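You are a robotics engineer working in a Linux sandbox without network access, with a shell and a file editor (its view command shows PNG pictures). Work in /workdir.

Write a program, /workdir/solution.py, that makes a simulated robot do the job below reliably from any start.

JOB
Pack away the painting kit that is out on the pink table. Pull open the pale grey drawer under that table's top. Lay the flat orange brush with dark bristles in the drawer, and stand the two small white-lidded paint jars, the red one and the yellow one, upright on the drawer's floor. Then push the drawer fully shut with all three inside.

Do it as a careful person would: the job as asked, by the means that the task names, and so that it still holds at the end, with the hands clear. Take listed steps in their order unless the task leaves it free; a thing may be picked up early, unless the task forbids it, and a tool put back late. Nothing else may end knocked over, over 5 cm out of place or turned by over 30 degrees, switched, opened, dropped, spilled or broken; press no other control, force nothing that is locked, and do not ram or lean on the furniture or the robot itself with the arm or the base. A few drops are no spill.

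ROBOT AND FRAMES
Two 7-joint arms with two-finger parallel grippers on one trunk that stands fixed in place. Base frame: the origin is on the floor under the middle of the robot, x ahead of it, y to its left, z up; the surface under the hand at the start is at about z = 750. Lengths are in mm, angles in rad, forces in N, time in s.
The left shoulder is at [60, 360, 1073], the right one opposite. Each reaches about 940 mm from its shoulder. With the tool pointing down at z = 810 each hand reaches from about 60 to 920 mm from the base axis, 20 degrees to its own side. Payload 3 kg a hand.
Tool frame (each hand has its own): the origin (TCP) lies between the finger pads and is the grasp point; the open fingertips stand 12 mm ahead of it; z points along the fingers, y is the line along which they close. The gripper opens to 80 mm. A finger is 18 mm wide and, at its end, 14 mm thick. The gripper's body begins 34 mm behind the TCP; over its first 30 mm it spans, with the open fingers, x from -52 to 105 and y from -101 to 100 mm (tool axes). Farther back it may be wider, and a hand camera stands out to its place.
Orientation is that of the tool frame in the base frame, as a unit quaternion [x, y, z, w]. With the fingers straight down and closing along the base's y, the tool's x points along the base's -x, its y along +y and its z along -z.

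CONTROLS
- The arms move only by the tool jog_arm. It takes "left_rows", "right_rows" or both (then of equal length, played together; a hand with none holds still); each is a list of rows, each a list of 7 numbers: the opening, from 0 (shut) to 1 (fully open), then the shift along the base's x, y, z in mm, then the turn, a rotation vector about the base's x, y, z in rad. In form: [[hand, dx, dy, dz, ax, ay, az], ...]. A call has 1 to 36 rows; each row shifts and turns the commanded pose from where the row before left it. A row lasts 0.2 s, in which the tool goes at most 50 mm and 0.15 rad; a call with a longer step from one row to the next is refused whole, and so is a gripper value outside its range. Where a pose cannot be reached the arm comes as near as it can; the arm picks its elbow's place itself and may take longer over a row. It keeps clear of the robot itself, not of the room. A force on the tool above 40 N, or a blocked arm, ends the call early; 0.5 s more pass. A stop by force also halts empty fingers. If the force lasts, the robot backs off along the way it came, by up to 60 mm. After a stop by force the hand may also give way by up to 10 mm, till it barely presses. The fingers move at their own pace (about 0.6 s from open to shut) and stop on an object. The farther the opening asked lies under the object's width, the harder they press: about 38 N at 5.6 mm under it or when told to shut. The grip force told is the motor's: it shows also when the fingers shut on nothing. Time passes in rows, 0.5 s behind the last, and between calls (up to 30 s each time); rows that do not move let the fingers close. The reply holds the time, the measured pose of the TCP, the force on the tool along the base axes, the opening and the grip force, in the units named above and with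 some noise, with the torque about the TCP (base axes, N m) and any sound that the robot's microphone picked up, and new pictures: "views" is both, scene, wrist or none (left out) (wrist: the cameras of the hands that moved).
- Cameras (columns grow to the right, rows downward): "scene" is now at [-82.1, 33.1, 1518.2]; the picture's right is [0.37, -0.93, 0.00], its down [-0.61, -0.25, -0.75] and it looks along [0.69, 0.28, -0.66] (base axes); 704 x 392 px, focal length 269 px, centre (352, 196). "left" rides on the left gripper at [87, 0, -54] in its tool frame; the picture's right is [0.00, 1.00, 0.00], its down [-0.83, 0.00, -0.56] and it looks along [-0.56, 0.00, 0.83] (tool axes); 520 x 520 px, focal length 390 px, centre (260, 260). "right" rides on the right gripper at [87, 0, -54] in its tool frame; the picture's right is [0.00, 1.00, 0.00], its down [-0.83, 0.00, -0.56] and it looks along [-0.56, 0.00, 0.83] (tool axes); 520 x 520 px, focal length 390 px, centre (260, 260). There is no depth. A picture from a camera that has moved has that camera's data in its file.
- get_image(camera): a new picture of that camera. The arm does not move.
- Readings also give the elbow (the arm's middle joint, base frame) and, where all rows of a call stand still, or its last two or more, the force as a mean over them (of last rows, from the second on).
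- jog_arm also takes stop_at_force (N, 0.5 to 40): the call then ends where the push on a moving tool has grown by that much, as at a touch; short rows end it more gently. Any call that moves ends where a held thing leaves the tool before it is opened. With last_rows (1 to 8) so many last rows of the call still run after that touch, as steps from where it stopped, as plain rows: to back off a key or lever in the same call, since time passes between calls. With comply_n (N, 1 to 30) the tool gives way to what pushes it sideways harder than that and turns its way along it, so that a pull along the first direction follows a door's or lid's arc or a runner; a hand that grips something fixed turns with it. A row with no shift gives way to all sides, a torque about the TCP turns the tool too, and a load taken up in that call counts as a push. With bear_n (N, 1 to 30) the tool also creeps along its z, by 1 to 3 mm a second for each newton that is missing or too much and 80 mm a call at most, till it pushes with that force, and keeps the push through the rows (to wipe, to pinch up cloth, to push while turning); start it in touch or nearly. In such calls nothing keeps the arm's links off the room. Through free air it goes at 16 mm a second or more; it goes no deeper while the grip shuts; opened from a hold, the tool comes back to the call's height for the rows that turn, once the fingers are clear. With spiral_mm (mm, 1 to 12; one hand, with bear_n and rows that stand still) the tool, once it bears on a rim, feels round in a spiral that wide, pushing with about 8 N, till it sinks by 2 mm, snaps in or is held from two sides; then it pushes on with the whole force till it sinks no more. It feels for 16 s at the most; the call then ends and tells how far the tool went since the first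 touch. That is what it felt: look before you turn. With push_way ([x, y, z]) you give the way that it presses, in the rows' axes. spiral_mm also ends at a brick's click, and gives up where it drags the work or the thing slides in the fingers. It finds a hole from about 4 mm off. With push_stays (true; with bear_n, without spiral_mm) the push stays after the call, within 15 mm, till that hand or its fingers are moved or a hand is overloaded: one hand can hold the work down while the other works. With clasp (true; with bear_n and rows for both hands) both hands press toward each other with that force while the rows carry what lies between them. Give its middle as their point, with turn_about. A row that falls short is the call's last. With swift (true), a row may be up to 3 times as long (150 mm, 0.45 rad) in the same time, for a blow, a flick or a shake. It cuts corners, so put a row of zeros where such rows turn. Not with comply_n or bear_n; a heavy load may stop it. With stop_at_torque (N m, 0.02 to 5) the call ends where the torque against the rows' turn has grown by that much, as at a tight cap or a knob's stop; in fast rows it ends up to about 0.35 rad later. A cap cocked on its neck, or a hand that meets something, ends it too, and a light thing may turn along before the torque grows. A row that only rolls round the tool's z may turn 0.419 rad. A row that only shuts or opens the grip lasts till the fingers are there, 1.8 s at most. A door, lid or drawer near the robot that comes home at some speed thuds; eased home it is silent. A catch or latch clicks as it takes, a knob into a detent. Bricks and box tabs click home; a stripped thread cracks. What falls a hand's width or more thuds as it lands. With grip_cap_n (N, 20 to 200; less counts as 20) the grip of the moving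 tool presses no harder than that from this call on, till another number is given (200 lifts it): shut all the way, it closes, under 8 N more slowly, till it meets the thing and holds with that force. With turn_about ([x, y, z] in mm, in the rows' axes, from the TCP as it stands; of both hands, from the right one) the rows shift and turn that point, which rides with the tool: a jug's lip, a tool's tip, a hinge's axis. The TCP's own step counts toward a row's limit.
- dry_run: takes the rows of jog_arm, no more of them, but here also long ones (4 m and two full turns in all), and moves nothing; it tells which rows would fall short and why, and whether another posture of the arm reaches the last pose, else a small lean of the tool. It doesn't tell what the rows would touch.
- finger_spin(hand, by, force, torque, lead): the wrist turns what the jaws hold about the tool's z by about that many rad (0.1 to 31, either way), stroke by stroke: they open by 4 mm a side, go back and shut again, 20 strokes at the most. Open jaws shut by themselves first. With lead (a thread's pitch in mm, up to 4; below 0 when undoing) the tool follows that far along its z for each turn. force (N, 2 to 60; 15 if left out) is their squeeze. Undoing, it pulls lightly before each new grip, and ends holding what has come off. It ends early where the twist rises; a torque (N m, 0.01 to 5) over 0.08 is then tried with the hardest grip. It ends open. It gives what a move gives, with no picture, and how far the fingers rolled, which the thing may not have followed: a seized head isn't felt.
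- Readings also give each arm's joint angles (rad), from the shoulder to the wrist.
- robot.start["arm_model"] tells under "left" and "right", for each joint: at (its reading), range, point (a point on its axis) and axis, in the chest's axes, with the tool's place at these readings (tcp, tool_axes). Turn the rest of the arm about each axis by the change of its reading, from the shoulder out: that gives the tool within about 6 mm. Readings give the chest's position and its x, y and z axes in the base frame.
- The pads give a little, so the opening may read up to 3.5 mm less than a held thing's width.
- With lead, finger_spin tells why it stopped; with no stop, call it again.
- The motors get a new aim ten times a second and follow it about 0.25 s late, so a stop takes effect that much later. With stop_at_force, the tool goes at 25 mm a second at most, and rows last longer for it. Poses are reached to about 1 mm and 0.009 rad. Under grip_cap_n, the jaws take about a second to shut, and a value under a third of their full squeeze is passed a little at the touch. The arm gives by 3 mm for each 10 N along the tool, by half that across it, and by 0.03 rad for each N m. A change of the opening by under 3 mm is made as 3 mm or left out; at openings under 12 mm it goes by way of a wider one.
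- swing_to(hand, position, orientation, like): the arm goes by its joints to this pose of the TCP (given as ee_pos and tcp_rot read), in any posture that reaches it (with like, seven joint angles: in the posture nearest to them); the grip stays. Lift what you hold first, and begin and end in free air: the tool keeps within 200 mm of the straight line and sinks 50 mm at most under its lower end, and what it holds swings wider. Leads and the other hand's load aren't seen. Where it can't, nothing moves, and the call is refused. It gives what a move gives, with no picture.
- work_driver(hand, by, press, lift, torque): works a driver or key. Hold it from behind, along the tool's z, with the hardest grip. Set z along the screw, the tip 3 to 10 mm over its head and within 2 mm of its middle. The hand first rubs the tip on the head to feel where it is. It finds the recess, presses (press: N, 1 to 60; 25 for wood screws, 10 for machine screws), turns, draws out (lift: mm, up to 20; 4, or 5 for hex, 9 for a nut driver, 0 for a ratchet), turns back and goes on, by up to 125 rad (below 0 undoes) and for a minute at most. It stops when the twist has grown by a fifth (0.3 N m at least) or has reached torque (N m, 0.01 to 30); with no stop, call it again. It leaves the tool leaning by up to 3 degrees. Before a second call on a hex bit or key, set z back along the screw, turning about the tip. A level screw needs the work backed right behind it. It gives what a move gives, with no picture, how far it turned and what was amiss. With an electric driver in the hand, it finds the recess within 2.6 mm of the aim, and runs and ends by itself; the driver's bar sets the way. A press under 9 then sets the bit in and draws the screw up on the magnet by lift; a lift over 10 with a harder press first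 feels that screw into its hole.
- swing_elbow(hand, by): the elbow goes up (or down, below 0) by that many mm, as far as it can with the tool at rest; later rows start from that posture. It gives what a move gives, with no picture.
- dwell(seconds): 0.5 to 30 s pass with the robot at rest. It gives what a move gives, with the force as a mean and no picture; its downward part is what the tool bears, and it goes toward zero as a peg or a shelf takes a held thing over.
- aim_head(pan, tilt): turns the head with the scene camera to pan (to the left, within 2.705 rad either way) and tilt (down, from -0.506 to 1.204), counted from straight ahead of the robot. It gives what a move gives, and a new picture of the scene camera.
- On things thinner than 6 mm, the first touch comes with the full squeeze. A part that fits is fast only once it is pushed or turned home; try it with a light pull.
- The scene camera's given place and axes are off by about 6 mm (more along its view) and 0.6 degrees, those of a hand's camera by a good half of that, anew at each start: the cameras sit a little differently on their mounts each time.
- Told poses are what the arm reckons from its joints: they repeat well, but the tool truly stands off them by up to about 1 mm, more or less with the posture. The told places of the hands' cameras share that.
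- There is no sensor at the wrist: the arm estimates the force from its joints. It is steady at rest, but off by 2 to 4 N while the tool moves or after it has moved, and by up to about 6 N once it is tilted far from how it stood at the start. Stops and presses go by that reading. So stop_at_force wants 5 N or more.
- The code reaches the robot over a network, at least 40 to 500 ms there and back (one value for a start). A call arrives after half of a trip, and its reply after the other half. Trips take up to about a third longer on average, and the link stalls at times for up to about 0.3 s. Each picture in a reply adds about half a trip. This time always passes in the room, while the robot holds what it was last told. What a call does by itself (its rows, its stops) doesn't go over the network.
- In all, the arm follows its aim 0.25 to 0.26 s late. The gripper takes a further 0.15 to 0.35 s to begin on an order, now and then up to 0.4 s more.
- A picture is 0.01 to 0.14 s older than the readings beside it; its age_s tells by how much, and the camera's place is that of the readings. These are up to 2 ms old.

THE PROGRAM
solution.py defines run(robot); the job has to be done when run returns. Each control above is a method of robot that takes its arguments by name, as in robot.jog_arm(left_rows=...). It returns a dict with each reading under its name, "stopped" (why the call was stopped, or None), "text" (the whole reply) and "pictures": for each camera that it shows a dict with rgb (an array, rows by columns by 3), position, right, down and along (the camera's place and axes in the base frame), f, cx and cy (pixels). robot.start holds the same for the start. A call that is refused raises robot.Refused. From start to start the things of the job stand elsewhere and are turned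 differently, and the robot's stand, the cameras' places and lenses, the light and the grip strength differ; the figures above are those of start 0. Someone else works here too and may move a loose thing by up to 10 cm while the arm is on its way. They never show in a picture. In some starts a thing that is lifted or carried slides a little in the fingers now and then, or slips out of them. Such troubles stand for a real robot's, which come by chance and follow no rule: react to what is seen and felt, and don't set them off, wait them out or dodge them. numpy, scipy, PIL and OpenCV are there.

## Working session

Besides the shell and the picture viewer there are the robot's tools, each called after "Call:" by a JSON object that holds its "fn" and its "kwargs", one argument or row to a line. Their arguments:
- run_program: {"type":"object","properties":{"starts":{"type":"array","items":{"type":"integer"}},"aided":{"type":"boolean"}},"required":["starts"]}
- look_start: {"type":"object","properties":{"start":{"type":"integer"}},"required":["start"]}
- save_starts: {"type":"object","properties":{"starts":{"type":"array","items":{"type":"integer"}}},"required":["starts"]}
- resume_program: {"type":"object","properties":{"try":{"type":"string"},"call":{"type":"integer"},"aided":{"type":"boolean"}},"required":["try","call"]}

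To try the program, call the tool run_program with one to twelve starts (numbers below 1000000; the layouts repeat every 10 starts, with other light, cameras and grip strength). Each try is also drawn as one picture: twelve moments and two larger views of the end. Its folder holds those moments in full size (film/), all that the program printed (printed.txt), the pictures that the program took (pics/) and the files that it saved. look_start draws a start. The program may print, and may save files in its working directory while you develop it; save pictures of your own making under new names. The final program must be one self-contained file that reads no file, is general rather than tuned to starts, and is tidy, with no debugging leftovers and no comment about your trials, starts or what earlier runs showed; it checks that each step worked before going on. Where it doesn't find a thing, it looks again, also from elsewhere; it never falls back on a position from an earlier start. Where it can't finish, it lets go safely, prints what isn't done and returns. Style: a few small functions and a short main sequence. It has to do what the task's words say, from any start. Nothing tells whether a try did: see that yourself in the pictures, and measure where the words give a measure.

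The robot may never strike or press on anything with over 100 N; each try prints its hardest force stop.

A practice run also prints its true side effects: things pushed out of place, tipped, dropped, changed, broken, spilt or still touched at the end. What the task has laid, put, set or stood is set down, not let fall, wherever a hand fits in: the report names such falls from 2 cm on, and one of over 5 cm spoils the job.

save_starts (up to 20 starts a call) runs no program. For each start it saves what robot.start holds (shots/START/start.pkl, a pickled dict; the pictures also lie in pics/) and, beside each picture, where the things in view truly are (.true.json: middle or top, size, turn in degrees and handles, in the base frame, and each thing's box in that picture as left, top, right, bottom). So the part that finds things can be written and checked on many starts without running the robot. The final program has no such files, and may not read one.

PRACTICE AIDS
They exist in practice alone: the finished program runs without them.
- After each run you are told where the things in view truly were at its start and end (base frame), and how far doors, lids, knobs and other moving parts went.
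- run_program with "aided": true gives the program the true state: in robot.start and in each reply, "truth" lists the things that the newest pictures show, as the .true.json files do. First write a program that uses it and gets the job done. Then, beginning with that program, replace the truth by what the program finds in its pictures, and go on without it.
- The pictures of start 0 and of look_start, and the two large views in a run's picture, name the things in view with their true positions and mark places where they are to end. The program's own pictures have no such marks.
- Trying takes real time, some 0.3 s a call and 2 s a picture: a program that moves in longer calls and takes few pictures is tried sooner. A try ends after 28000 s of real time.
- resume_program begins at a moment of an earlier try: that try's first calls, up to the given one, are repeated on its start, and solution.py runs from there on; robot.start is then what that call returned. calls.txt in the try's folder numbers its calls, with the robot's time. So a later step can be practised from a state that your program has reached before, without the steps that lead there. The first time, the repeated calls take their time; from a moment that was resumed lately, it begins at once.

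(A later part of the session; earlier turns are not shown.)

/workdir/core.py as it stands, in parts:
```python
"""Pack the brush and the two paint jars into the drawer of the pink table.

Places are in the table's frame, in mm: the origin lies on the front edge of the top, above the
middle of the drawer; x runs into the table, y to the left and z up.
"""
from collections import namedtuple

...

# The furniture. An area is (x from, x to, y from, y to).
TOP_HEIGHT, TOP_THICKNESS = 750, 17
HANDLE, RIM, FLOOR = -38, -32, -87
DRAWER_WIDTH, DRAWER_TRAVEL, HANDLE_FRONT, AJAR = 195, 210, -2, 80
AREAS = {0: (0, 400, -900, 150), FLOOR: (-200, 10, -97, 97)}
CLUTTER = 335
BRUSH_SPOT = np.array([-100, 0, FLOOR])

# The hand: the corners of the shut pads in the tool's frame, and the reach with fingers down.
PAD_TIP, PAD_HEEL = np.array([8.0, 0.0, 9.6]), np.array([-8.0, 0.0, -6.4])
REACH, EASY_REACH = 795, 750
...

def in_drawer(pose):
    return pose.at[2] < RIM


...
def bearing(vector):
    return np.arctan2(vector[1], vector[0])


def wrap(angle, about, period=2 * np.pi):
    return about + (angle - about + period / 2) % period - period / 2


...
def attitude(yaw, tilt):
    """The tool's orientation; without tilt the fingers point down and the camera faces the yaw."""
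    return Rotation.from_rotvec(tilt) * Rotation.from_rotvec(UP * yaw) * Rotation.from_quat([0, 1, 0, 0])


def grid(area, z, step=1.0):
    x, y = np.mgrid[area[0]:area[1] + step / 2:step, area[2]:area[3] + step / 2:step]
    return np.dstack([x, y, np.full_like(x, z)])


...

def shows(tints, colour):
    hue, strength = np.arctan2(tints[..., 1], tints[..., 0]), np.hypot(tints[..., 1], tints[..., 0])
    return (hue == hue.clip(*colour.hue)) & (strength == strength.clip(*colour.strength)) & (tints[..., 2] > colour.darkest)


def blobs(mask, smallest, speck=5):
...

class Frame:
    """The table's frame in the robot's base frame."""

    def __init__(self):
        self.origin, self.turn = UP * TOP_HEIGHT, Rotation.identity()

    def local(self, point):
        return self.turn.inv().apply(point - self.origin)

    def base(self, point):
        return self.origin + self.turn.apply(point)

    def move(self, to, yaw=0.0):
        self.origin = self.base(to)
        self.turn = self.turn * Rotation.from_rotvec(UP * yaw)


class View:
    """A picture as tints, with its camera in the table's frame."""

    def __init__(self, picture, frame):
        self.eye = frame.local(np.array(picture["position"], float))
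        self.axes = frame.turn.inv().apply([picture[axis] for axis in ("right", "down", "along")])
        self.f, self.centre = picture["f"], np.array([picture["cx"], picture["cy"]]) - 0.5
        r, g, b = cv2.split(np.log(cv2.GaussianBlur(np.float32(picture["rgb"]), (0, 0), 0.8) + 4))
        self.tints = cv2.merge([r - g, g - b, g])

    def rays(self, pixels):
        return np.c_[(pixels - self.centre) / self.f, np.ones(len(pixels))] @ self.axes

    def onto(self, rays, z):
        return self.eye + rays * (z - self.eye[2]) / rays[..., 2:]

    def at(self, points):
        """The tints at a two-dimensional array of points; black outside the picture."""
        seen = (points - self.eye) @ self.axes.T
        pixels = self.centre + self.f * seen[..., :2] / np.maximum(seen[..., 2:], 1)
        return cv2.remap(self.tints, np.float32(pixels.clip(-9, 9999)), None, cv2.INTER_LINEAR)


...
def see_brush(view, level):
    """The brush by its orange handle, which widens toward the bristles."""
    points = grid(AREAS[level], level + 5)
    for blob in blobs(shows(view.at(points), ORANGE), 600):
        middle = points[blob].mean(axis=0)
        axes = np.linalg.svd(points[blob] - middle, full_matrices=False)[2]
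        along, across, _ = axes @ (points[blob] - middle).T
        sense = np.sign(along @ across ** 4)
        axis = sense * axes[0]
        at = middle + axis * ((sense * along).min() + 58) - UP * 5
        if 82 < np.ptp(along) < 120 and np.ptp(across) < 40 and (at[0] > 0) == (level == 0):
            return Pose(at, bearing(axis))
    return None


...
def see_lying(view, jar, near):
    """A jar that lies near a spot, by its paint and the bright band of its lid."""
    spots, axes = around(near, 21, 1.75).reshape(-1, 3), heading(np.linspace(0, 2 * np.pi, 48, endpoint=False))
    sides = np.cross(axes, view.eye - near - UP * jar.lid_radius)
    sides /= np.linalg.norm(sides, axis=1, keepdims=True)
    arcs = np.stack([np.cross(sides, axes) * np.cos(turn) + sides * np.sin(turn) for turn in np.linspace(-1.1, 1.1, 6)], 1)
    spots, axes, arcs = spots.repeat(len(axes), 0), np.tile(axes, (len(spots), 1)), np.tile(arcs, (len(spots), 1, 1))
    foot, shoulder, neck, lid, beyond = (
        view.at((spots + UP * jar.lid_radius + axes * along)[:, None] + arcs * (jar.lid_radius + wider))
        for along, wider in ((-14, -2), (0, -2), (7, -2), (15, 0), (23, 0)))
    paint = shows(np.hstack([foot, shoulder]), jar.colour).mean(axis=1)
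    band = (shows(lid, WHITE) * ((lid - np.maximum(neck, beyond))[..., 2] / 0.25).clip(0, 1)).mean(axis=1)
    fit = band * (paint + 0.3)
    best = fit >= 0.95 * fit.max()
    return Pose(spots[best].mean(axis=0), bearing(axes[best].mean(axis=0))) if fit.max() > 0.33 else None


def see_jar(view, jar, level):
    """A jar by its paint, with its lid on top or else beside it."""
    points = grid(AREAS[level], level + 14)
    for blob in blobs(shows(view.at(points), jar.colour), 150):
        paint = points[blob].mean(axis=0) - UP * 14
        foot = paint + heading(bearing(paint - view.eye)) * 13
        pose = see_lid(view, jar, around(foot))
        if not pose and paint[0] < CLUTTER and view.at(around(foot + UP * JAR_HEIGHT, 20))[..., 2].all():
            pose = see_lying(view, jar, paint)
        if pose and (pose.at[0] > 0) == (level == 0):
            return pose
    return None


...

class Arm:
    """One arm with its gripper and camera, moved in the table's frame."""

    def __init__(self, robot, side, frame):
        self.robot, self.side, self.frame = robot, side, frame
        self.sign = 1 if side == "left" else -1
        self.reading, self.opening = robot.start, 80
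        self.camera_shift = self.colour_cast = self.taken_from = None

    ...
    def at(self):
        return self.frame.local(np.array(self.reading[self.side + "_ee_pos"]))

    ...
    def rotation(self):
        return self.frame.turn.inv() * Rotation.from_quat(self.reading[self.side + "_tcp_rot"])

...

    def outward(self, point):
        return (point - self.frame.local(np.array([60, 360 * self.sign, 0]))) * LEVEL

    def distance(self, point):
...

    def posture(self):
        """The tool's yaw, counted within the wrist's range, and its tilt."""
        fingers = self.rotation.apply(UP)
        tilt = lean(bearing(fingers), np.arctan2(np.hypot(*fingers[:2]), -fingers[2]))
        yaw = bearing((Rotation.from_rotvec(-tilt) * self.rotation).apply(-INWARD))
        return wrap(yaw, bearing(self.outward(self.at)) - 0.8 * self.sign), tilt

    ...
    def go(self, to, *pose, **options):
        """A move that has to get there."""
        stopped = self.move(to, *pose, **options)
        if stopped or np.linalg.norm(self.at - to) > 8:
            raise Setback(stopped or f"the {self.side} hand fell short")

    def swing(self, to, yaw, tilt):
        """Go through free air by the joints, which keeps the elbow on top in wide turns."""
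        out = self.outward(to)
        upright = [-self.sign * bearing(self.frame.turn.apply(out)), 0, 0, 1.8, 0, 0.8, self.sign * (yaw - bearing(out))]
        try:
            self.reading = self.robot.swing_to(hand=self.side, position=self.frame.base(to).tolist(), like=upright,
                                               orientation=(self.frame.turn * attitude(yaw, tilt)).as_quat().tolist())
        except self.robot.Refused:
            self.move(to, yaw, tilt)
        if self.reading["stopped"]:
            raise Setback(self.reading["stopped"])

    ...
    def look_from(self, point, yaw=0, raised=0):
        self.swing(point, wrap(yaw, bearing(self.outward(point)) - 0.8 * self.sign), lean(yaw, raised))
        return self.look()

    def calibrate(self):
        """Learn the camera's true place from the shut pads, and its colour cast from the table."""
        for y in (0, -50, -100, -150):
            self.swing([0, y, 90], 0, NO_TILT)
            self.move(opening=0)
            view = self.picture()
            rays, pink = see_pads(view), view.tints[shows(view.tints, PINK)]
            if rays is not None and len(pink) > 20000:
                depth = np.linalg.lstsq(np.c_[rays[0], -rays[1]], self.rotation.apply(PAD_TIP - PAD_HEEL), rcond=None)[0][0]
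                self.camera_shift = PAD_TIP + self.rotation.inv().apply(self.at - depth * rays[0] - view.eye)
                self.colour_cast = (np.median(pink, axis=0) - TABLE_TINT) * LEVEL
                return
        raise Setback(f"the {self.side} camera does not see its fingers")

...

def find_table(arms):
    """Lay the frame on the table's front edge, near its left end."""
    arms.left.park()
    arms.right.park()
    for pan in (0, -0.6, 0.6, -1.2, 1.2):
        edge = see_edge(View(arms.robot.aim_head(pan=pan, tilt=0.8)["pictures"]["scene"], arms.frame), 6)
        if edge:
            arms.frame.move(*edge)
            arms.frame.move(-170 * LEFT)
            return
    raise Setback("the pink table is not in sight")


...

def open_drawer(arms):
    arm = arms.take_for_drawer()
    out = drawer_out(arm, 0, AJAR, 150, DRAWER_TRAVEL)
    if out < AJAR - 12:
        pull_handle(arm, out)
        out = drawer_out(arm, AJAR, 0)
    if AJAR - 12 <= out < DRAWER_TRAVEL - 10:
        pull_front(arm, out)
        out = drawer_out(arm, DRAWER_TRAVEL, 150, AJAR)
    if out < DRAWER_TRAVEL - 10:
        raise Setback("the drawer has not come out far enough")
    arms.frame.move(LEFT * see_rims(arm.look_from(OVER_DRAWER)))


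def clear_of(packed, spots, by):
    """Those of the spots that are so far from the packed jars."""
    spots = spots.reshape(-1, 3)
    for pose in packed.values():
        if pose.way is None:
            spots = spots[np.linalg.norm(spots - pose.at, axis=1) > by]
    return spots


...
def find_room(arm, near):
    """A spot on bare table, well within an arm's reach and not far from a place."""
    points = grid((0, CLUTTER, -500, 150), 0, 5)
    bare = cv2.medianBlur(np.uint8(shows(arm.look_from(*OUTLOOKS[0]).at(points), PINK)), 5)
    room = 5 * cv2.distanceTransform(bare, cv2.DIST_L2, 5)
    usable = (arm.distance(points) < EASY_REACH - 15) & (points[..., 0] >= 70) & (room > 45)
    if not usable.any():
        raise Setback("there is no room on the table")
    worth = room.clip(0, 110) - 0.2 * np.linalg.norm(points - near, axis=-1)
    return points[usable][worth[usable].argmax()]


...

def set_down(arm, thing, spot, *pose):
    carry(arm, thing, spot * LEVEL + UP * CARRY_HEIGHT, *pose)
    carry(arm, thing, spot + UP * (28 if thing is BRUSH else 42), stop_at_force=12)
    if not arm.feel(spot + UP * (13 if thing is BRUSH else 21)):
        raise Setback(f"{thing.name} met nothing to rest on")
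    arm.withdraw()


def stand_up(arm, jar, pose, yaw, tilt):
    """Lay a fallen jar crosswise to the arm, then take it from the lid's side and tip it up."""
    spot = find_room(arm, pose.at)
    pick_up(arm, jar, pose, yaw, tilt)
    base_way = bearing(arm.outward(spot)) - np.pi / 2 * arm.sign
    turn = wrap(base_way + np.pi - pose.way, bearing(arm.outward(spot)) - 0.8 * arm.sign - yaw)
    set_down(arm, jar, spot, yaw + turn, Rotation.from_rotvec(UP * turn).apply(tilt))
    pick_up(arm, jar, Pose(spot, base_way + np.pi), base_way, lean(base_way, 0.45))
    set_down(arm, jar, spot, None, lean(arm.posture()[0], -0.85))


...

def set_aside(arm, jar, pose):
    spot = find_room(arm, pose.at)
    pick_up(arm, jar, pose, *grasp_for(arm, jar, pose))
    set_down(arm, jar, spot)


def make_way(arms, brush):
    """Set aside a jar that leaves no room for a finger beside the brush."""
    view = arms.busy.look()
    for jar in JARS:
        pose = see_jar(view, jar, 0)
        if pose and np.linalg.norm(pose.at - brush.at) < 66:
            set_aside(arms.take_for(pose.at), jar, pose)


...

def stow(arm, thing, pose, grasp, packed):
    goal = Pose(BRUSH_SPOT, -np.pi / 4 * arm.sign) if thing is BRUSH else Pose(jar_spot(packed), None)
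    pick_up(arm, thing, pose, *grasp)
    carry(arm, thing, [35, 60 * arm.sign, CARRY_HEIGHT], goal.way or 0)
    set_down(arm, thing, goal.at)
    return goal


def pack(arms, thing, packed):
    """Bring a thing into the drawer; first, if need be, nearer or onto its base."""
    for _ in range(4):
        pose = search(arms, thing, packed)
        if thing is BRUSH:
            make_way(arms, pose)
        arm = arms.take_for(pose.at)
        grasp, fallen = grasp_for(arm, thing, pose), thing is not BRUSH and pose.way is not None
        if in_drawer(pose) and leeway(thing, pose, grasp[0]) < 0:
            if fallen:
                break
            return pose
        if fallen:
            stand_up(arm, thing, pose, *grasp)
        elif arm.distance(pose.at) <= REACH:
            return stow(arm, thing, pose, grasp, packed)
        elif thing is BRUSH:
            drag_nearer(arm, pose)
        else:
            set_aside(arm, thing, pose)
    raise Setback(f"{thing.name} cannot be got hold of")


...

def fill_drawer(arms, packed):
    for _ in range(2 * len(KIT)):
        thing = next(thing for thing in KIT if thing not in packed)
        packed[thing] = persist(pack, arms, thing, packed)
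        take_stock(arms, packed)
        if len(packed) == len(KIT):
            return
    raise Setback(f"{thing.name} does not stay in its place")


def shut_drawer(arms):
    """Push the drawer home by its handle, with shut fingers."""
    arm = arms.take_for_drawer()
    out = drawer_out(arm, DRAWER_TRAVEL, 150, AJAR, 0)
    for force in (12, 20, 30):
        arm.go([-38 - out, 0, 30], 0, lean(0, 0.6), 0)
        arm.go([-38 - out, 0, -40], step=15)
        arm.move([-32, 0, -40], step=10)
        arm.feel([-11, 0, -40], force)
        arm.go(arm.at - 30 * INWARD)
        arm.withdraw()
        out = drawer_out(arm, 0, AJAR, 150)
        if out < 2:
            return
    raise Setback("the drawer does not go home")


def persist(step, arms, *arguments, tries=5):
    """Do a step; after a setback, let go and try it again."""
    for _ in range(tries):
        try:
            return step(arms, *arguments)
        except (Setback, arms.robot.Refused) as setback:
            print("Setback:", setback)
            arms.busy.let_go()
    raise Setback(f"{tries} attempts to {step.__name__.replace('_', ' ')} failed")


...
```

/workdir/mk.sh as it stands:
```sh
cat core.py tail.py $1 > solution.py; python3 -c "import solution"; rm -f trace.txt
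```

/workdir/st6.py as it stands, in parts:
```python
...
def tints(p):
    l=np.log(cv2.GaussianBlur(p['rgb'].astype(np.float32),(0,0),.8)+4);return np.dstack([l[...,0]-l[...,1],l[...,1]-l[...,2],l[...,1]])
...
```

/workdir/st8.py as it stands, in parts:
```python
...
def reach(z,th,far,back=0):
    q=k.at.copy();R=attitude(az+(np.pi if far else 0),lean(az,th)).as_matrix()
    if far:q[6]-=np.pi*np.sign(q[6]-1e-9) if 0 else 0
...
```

```bash
cd /workdir && python3 - <<'EOF'
s = open('core.py').read()
def rep(a, b, n=1):
    global s
    assert s.count(a) == n, (a, s.count(a))
    s = s.replace(a, b)

rep('''"""Pack the brush and the two paint jars into the drawer of the pink table.

Places are''', '''"""Pack the brush and the two paint jars into the drawer of the pink table.

The head camera finds the table; the hand cameras find the drawer and the things. Places
are''')
rep('''Places
are in the table's frame, in mm: the origin lies on the front edge of the top, above the
middle of the drawer; x runs into the table, y to the left and z up.
''', '''Places are
in the table's frame, in mm: the origin lies on the front edge of the top, above the middle of
the drawer; x runs into the table, y to the left and z up.
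''')
rep('''# The furniture. An area is (x from, x to, y from, y to).
TOP_HEIGHT, TOP_THICKNESS = 750, 17
HANDLE, RIM, FLOOR = -38, -32, -87
DRAWER_WIDTH, DRAWER_TRAVEL, HANDLE_FRONT, AJAR = 195, 210, -2, 80
AREAS = {0: (0, 400, -900, 150), FLOOR: (-200, 10, -97, 97)}
CLUTTER = 335
BRUSH_SPOT = np.array([-100, 0, FLOOR])

# The hand: the corners of the shut pads in the tool's frame, and the reach with fingers down.
''', '''# The furniture: the heights of its parts, the drawer's measures, and the x where the organisers begin.
TOP_HEIGHT, TOP_THICKNESS = 750, 17
TOP, HANDLE, RIM, FLOOR = 0, -38, -32, -87
DRAWER_WIDTH, DRAWER_TRAVEL, HANDLE_FRONT, AJAR = 195, 210, -2, 80
CLUTTER = 335

# Where things may be, by level: (x from, x to, y from, y to). The brush goes across the drawer's middle.
AREAS = {TOP: (0, 400, -900, 150), FLOOR: (-200, 10, -97, 97)}
BRUSH_SPOT = np.array([-100, 0, FLOOR])

# The hand: the corners of the shut pads in the tool's frame, and its reach with the fingers down.
''')
rep('(at[0] > 0) == (level == 0)', '(at[0] > 0) == (level == TOP)')
rep('(pose.at[0] > 0) == (level == 0)', '(pose.at[0] > 0) == (level == TOP)')
rep('see_jar(view, jar, 0)', 'see_jar(view, jar, TOP)')
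rep('grid((0, CLUTTER, -500, 150), 0, 5)', 'grid((0, CLUTTER, -500, 150), TOP, 5)')
rep('''def in_drawer(pose):''', '''# Geometry

def in_drawer(pose):''')
i = s.index('def shows('); j = s.index('class Frame:'); k = s.index('class View:')
vision, frame = s[i:j], s[j:k]
s = s[:i] + frame + '# Seeing\n\n' + vision + s[k:]
rep('''    hue, strength = np.arctan2(tints[..., 1], tints[..., 0]), np.hypot(tints[..., 1], tints[..., 0])
    return (hue == hue.clip(*colour.hue)) & (strength == strength.clip(*colour.strength)) & (tints[..., 2] > colour.darkest)
''', '''    hue, strength = np.arctan2(tints[..., 1], tints[..., 0]), np.hypot(tints[..., 1], tints[..., 0])
    matches = (hue == hue.clip(*colour.hue)) & (strength == strength.clip(*colour.strength))
    return matches & (tints[..., 2] > colour.darkest)
''')
rep('''    arcs = np.stack([np.cross(sides, axes) * np.cos(turn) + sides * np.sin(turn) for turn in np.linspace(-1.1, 1.1, 6)], 1)
    spots, axes, arcs = spots.repeat(len(axes), 0), np.tile(axes, (len(spots), 1)), np.tile(arcs, (len(spots), 1, 1))
''', '''    turns = np.linspace(-1.1, 1.1, 6)[:, None]
    arcs = np.cross(sides, axes)[:, None] * np.cos(turns) + sides[:, None] * np.sin(turns)
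    spots, axes, arcs = spots.repeat(len(axes), 0), np.tile(axes, (len(spots), 1)), np.tile(arcs, (len(spots), 1, 1))
''')
rep('''class Arm:''', '''# Moving

class Arm:''')
rep('''        upright = [-self.sign * bearing(self.frame.turn.apply(out)), 0, 0, 1.8, 0, 0.8, self.sign * (yaw - bearing(out))]
        try:
            self.reading = self.robot.swing_to(hand=self.side, position=self.frame.base(to).tolist(), like=upright,
                                               orientation=(self.frame.turn * attitude(yaw, tilt)).as_quat().tolist())
''', '''        shoulder, wrist = -self.sign * bearing(self.frame.turn.apply(out)), self.sign * (yaw - bearing(out))
        try:
            self.reading = self.robot.swing_to(hand=self.side, position=self.frame.base(to).tolist(),
                                               orientation=(self.frame.turn * attitude(yaw, tilt)).as_quat().tolist(),
                                               like=[shoulder, 0, 0, 1.8, 0, 0.8, wrist])
''')
rep('''                depth = np.linalg.lstsq(np.c_[rays[0], -rays[1]], self.rotation.apply(PAD_TIP - PAD_HEEL), rcond=None)[0][0]
''', '''                depth = np.linalg.pinv(np.c_[rays[0], -rays[1]])[0] @ self.rotation.apply(PAD_TIP - PAD_HEEL)
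''')
rep('''    def outward(self, point):
''', '''    def outward(self, point):
        """The level way from the shoulder to a point."""
''')
rep('''    def posture(self):
        """The tool's yaw, counted within the wrist's range, and its tilt."""''', '''    def mid_yaw(self, point):
        """The yaw in the middle of the wrist's range, with the hand over a point."""
        return bearing(self.outward(point)) - 0.8 * self.sign

    def posture(self):
        """The tool's yaw, counted within the wrist's range, and its tilt."""''')
rep('wrap(yaw, bearing(self.outward(self.at)) - 0.8 * self.sign)', 'wrap(yaw, self.mid_yaw(self.at))')
rep('wrap(yaw, bearing(self.outward(point)) - 0.8 * self.sign)', 'wrap(yaw, self.mid_yaw(point))')
rep('bearing(arm.outward(spot)) - 0.8 * arm.sign - yaw', 'arm.mid_yaw(spot) - yaw')
rep('''def find_table(arms):''', '''# Finding and working the drawer

def find_table(arms):''')
i = s.index('def shut_drawer('); j = s.index('def persist(')
shut = s[i:j]; s = s[:i] + '# The job\n\n' + s[j:]
rep('''def clear_of(''', shut + '''# Packing

def clear_of(''')
rep('''def open_drawer(arms):
''', '''def open_drawer(arms):
    """Pull the drawer right out, and centre the frame between its walls."""
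''')
rep('''def set_down(arm, thing, spot, *pose):
''', '''def set_down(arm, thing, spot, *pose):
    """Lower a thing onto a spot till it rests there, then let go."""
''')
rep('''def set_aside(arm, jar, pose):
''', '''def set_aside(arm, jar, pose):
    """Stand a jar on a free spot within easy reach."""
''')
rep('''def stow(arm, thing, pose, grasp, packed):
''', '''def stow(arm, thing, pose, grasp, packed):
    """Take a thing to its spot in the drawer; gives its pose there."""
''')
rep('''    """Bring a thing into the drawer; first, if need be, nearer or onto its base."""
''', '''    """Bring a thing into the drawer; first, if need be, nearer or onto its base.

    What has slipped into the drawer is set down anew, if the hand can get at it.
    """
''')
rep('''def fill_drawer(arms, packed):
''', '''def fill_drawer(arms, packed):
    """Pack one thing after the other till all show in the drawer."""
''')
open('core.py', 'w').write(s)
EOF
awk 'length > 120 {print FILENAME": "FNR": "length}' core.py; python3 -m pyflakes core.py 2>/dev/null; sh mk.sh; sed -n '/^# Packing/,$p' core.py
```

```text
# Packing

def clear_of(packed, spots, by):
    """Those of the spots that are so far from the packed jars."""
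    spots = spots.reshape(-1, 3)
    for pose in packed.values():
        if pose.way is None:
            spots = spots[np.linalg.norm(spots - pose.at, axis=1) > by]
    return spots


def search(arms, thing, packed):
    """Look over the table and into the drawer till a thing shows.

    A jar that stands in the drawer hides its paint, so there a lid too many counts as the jar.
    """
    for point, yaw, raised in OUTLOOKS:
        view = arms.take_for(point).look_from(point, yaw, raised)
        pose = see(view, thing)
        if not pose and thing is not BRUSH and point == OVER_DRAWER:
            pose = see_lid(view, thing, clear_of(packed, grid((-180, -10, -78, 78), FLOOR), 28))
        if pose:
            return pose
    raise Setback(f"{thing.name} is not in sight")


def find_room(arm, near):
    """A spot on bare table, well within an arm's reach and not far from a place."""
    points = grid((0, CLUTTER, -500, 150), TOP, 5)
    bare = cv2.medianBlur(np.uint8(shows(arm.look_from(*OUTLOOKS[0]).at(points), PINK)), 5)
    room = 5 * cv2.distanceTransform(bare, cv2.DIST_L2, 5)
    usable = (arm.distance(points) < EASY_REACH - 15) & (points[..., 0] >= 70) & (room > 45)
    if not usable.any():
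        raise Setback("there is no room on the table")
    worth = room.clip(0, 110) - 0.2 * np.linalg.norm(points - near, axis=-1)
    return points[usable][worth[usable].argmax()]


def reaching(arm, point):
    """The outward tilt that the hand needs to get to a point."""
    beyond = arm.distance(point) - REACH
    return lean(bearing(arm.outward(point)), min(0.3 + max(beyond - 35, 0) / 170, 0.75) if beyond > 0 else 0)


def opening_for(thing, pose):
    return thing.width + (30 if not in_drawer(pose) else 8 if pose.way is None else 18)


def leeway(thing, pose, yaw):
    """The room between the hand and the furniture, as it reaches for a thing in the drawer."""
    if thing is BRUSH:
        return 12 - np.linalg.norm(pose.at - BRUSH_SPOT) - 40 * abs(abs(yaw) - np.pi / 4)
    (x, y, _), (c, s), finger = pose.at, abs(heading(yaw)[:2]), opening_for(thing, pose) / 2 + 14
    return min(95 - abs(y) - finger * c - 9 * s, 190 + x - finger * s - 9 * c, -x - np.hypot(56 * c, 103 * s))


def grasp_for(arm, thing, pose):
    """The hand's yaw and tilt for a thing. A tilted hand has its camera on top if it can."""
    out, tilt = bearing(arm.outward(pose.at)), reaching(arm, pose.at)
    if in_drawer(pose):
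        yaws = wrap((pose.way or 0) + np.array([0] if thing is BRUSH else [0, np.pi / 2]), 0, np.pi)
        return max(yaws, key=lambda yaw: leeway(thing, pose, yaw)), NO_TILT
    if pose.way is not None:
        return wrap(pose.way, out - 0.4 * arm.sign, np.pi), tilt * min(1, 0.45 / (np.linalg.norm(tilt) + 1e-9))
    return out - np.pi * arm.sign if tilt.any() else out, tilt


def track(view, thing, pose):
    """A thing's pose, seen anew from close by. The old one holds while its spot is not bare."""
    if thing is BRUSH:
        seen = see(view, thing)
    else:
        seen = see_lid(view, thing, around(pose.at)) if pose.way is None else see_lying(view, thing, pose.at)
    if np.linalg.norm(seen.at - pose.at) > 30 if seen else shows(view.at(pose.at[None, None]), PINK).all():
        raise Setback(f"{thing.name} is no longer where it was")
    return seen or pose


def pick_up(arm, thing, pose, yaw, tilt):
    """Come down on a thing, looking at it on the way, grip it and lift it."""
    back = -attitude(yaw, tilt).apply(UP)
    height = UP * (12 if thing is BRUSH else 19.5 if tilt.any() else 21.5)
    arm.swing(pose.at + height + back * 200, yaw, tilt)
    for distance in (110, 65 if in_drawer(pose) else 45):
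        arm.go(pose.at + height + back * distance, yaw, tilt, opening_for(thing, pose))
        before, pose = pose, track(arm.look(), thing, pose)
        yaw += 0 if pose.way is None else wrap(pose.way - before.way, 0, np.pi)
    arm.go(pose.at + height + back * (10 if thing is BRUSH else 0), yaw, tilt, step=8, stop_at_force=12)
    if thing is BRUSH:
        arm.feel(pose.at + height)
        arm.go(arm.at + UP * 1.5)
    arm.move(opening=0)
    arm.taken_from = arm.at, yaw, tilt
    carry(arm, thing, arm.at * LEVEL + UP * CARRY_HEIGHT)


def carry(arm, thing, to, *pose, **options):
    """Move with a thing in the hand, and make sure that it is still there."""
    arm.go(to, *pose, step=20, **options)
    if abs(arm.width - thing.width) > 8:
        raise Setback(f"{thing.name} is not in the hand")


def set_down(arm, thing, spot, *pose):
    """Lower a thing onto a spot till it rests there, then let go."""
    carry(arm, thing, spot * LEVEL + UP * CARRY_HEIGHT, *pose)
    carry(arm, thing, spot + UP * (28 if thing is BRUSH else 42), stop_at_force=12)
    if not arm.feel(spot + UP * (13 if thing is BRUSH else 21)):
        raise Setback(f"{thing.name} met nothing to rest on")
    arm.withdraw()


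def stand_up(arm, jar, pose, yaw, tilt):
    """Lay a fallen jar crosswise to the arm, then take it from the lid's side and tip it up."""
    spot = find_room(arm, pose.at)
    pick_up(arm, jar, pose, yaw, tilt)
    base_way = bearing(arm.outward(spot)) - np.pi / 2 * arm.sign
    turn = wrap(base_way + np.pi - pose.way, arm.mid_yaw(spot) - yaw)
    set_down(arm, jar, spot, yaw + turn, Rotation.from_rotvec(UP * turn).apply(tilt))
    pick_up(arm, jar, Pose(spot, base_way + np.pi), base_way, lean(base_way, 0.45))
    set_down(arm, jar, spot, None, lean(arm.posture()[0], -0.85))


def drag_nearer(arm, pose):
    """Press the shut fingers on a brush that is too far off to be gripped, and slide it nearer."""
    out = bearing(arm.outward(pose.at))
    spot, yaw = pose.at + 4 * heading(out), out - np.pi * arm.sign
    tilt = reaching(arm, spot + 20 * heading(out))
    arm.swing(spot - 200 * attitude(yaw, tilt).apply(UP), yaw, tilt)
    arm.go(spot + UP * 55, yaw, tilt, 0)
    arm.feel(spot + UP * 20)
    arm.move(arm.at - heading(out) * (arm.distance(spot) - EASY_REACH), step=6, bear_n=8, push_way=[0, 0, -1])
    arm.withdraw()


def set_aside(arm, jar, pose):
    """Stand a jar on a free spot within easy reach."""
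    spot = find_room(arm, pose.at)
    pick_up(arm, jar, pose, *grasp_for(arm, jar, pose))
    set_down(arm, jar, spot)


def make_way(arms, brush):
    """Set aside a jar that leaves no room for a finger beside the brush."""
    view = arms.busy.look()
    for jar in JARS:
        pose = see_jar(view, jar, TOP)
        if pose and np.linalg.norm(pose.at - brush.at) < 66:
            set_aside(arms.take_for(pose.at), jar, pose)


def jar_spot(packed):
    """The spot in the drawer that is farthest from the brush and leaves the other jar alone."""
    spots = grid((-152, -74, -36, 36), FLOOR, 6).reshape(-1, 3)
    room = np.zeros(len(spots))
    for pose in packed.values():
        if pose.way is None:
            room -= 999 * (abs(spots - pose.at)[:, 0] < 55)
        else:
            room += abs((spots - pose.at) @ heading(pose.way + np.pi / 2))
    return spots[room.argmax()]


def stow(arm, thing, pose, grasp, packed):
    """Take a thing to its spot in the drawer; gives its pose there."""
    goal = Pose(BRUSH_SPOT, -np.pi / 4 * arm.sign) if thing is BRUSH else Pose(jar_spot(packed), None)
    pick_up(arm, thing, pose, *grasp)
    carry(arm, thing, [35, 60 * arm.sign, CARRY_HEIGHT], goal.way or 0)
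    set_down(arm, thing, goal.at)
    return goal


def pack(arms, thing, packed):
    """Bring a thing into the drawer; first, if need be, nearer or onto its base.

    What has slipped into the drawer is set down anew, if the hand can get at it.
    """
    for _ in range(4):
        pose = search(arms, thing, packed)
        if thing is BRUSH:
            make_way(arms, pose)
        arm = arms.take_for(pose.at)
        grasp, fallen = grasp_for(arm, thing, pose), thing is not BRUSH and pose.way is not None
        if in_drawer(pose) and leeway(thing, pose, grasp[0]) < 0:
            if fallen:
                break
            return pose
        if fallen:
            stand_up(arm, thing, pose, *grasp)
        elif arm.distance(pose.at) <= REACH:
            return stow(arm, thing, pose, grasp, packed)
        elif thing is BRUSH:
            drag_nearer(arm, pose)
        else:
            set_aside(arm, thing, pose)
    raise Setback(f"{thing.name} cannot be got hold of")


def take_stock(arms, packed):
    """Look into the drawer, and strike from the packed things what does not show there."""
    view = arms.busy.look_from(OVER_DRAWER)
    for thing, pose in list(packed.items()):
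        packed[thing] = see_brush(view, FLOOR) if thing is BRUSH else see_lid(view, thing, around(pose.at))
        if not packed[thing]:
            del packed[thing]


def fill_drawer(arms, packed):
    """Pack one thing after the other till all show in the drawer."""
    for _ in range(2 * len(KIT)):
        thing = next(thing for thing in KIT if thing not in packed)
        packed[thing] = persist(pack, arms, thing, packed)
        take_stock(arms, packed)
        if len(packed) == len(KIT):
            return
    raise Setback(f"{thing.name} does not stay in its place")


# The job

def persist(step, arms, *arguments, tries=5):
    """Do a step; after a setback, let go and try it again."""
    for _ in range(tries):
        try:
            return step(arms, *arguments)
        except (Setback, arms.robot.Refused) as setback:
            print("Setback:", setback)
            arms.busy.let_go()
    raise Setback(f"{tries} attempts to {step.__name__.replace('_', ' ')} failed")


def run(robot):
    arms, packed = Arms(robot), {}
    try:
        find_table(arms)
        persist(find_drawer, arms, tries=2)
        persist(open_drawer, arms, tries=4)
        fill_drawer(arms, packed)
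        persist(shut_drawer, arms, tries=2)
    except (Setback, robot.Refused) as setback:
        left_out = [thing.name for thing in KIT if thing not in packed]
        print("Not done:", *(f"packing {name}," for name in left_out), "shutting the drawer. Reason:", setback)
    arms.busy.park()
```

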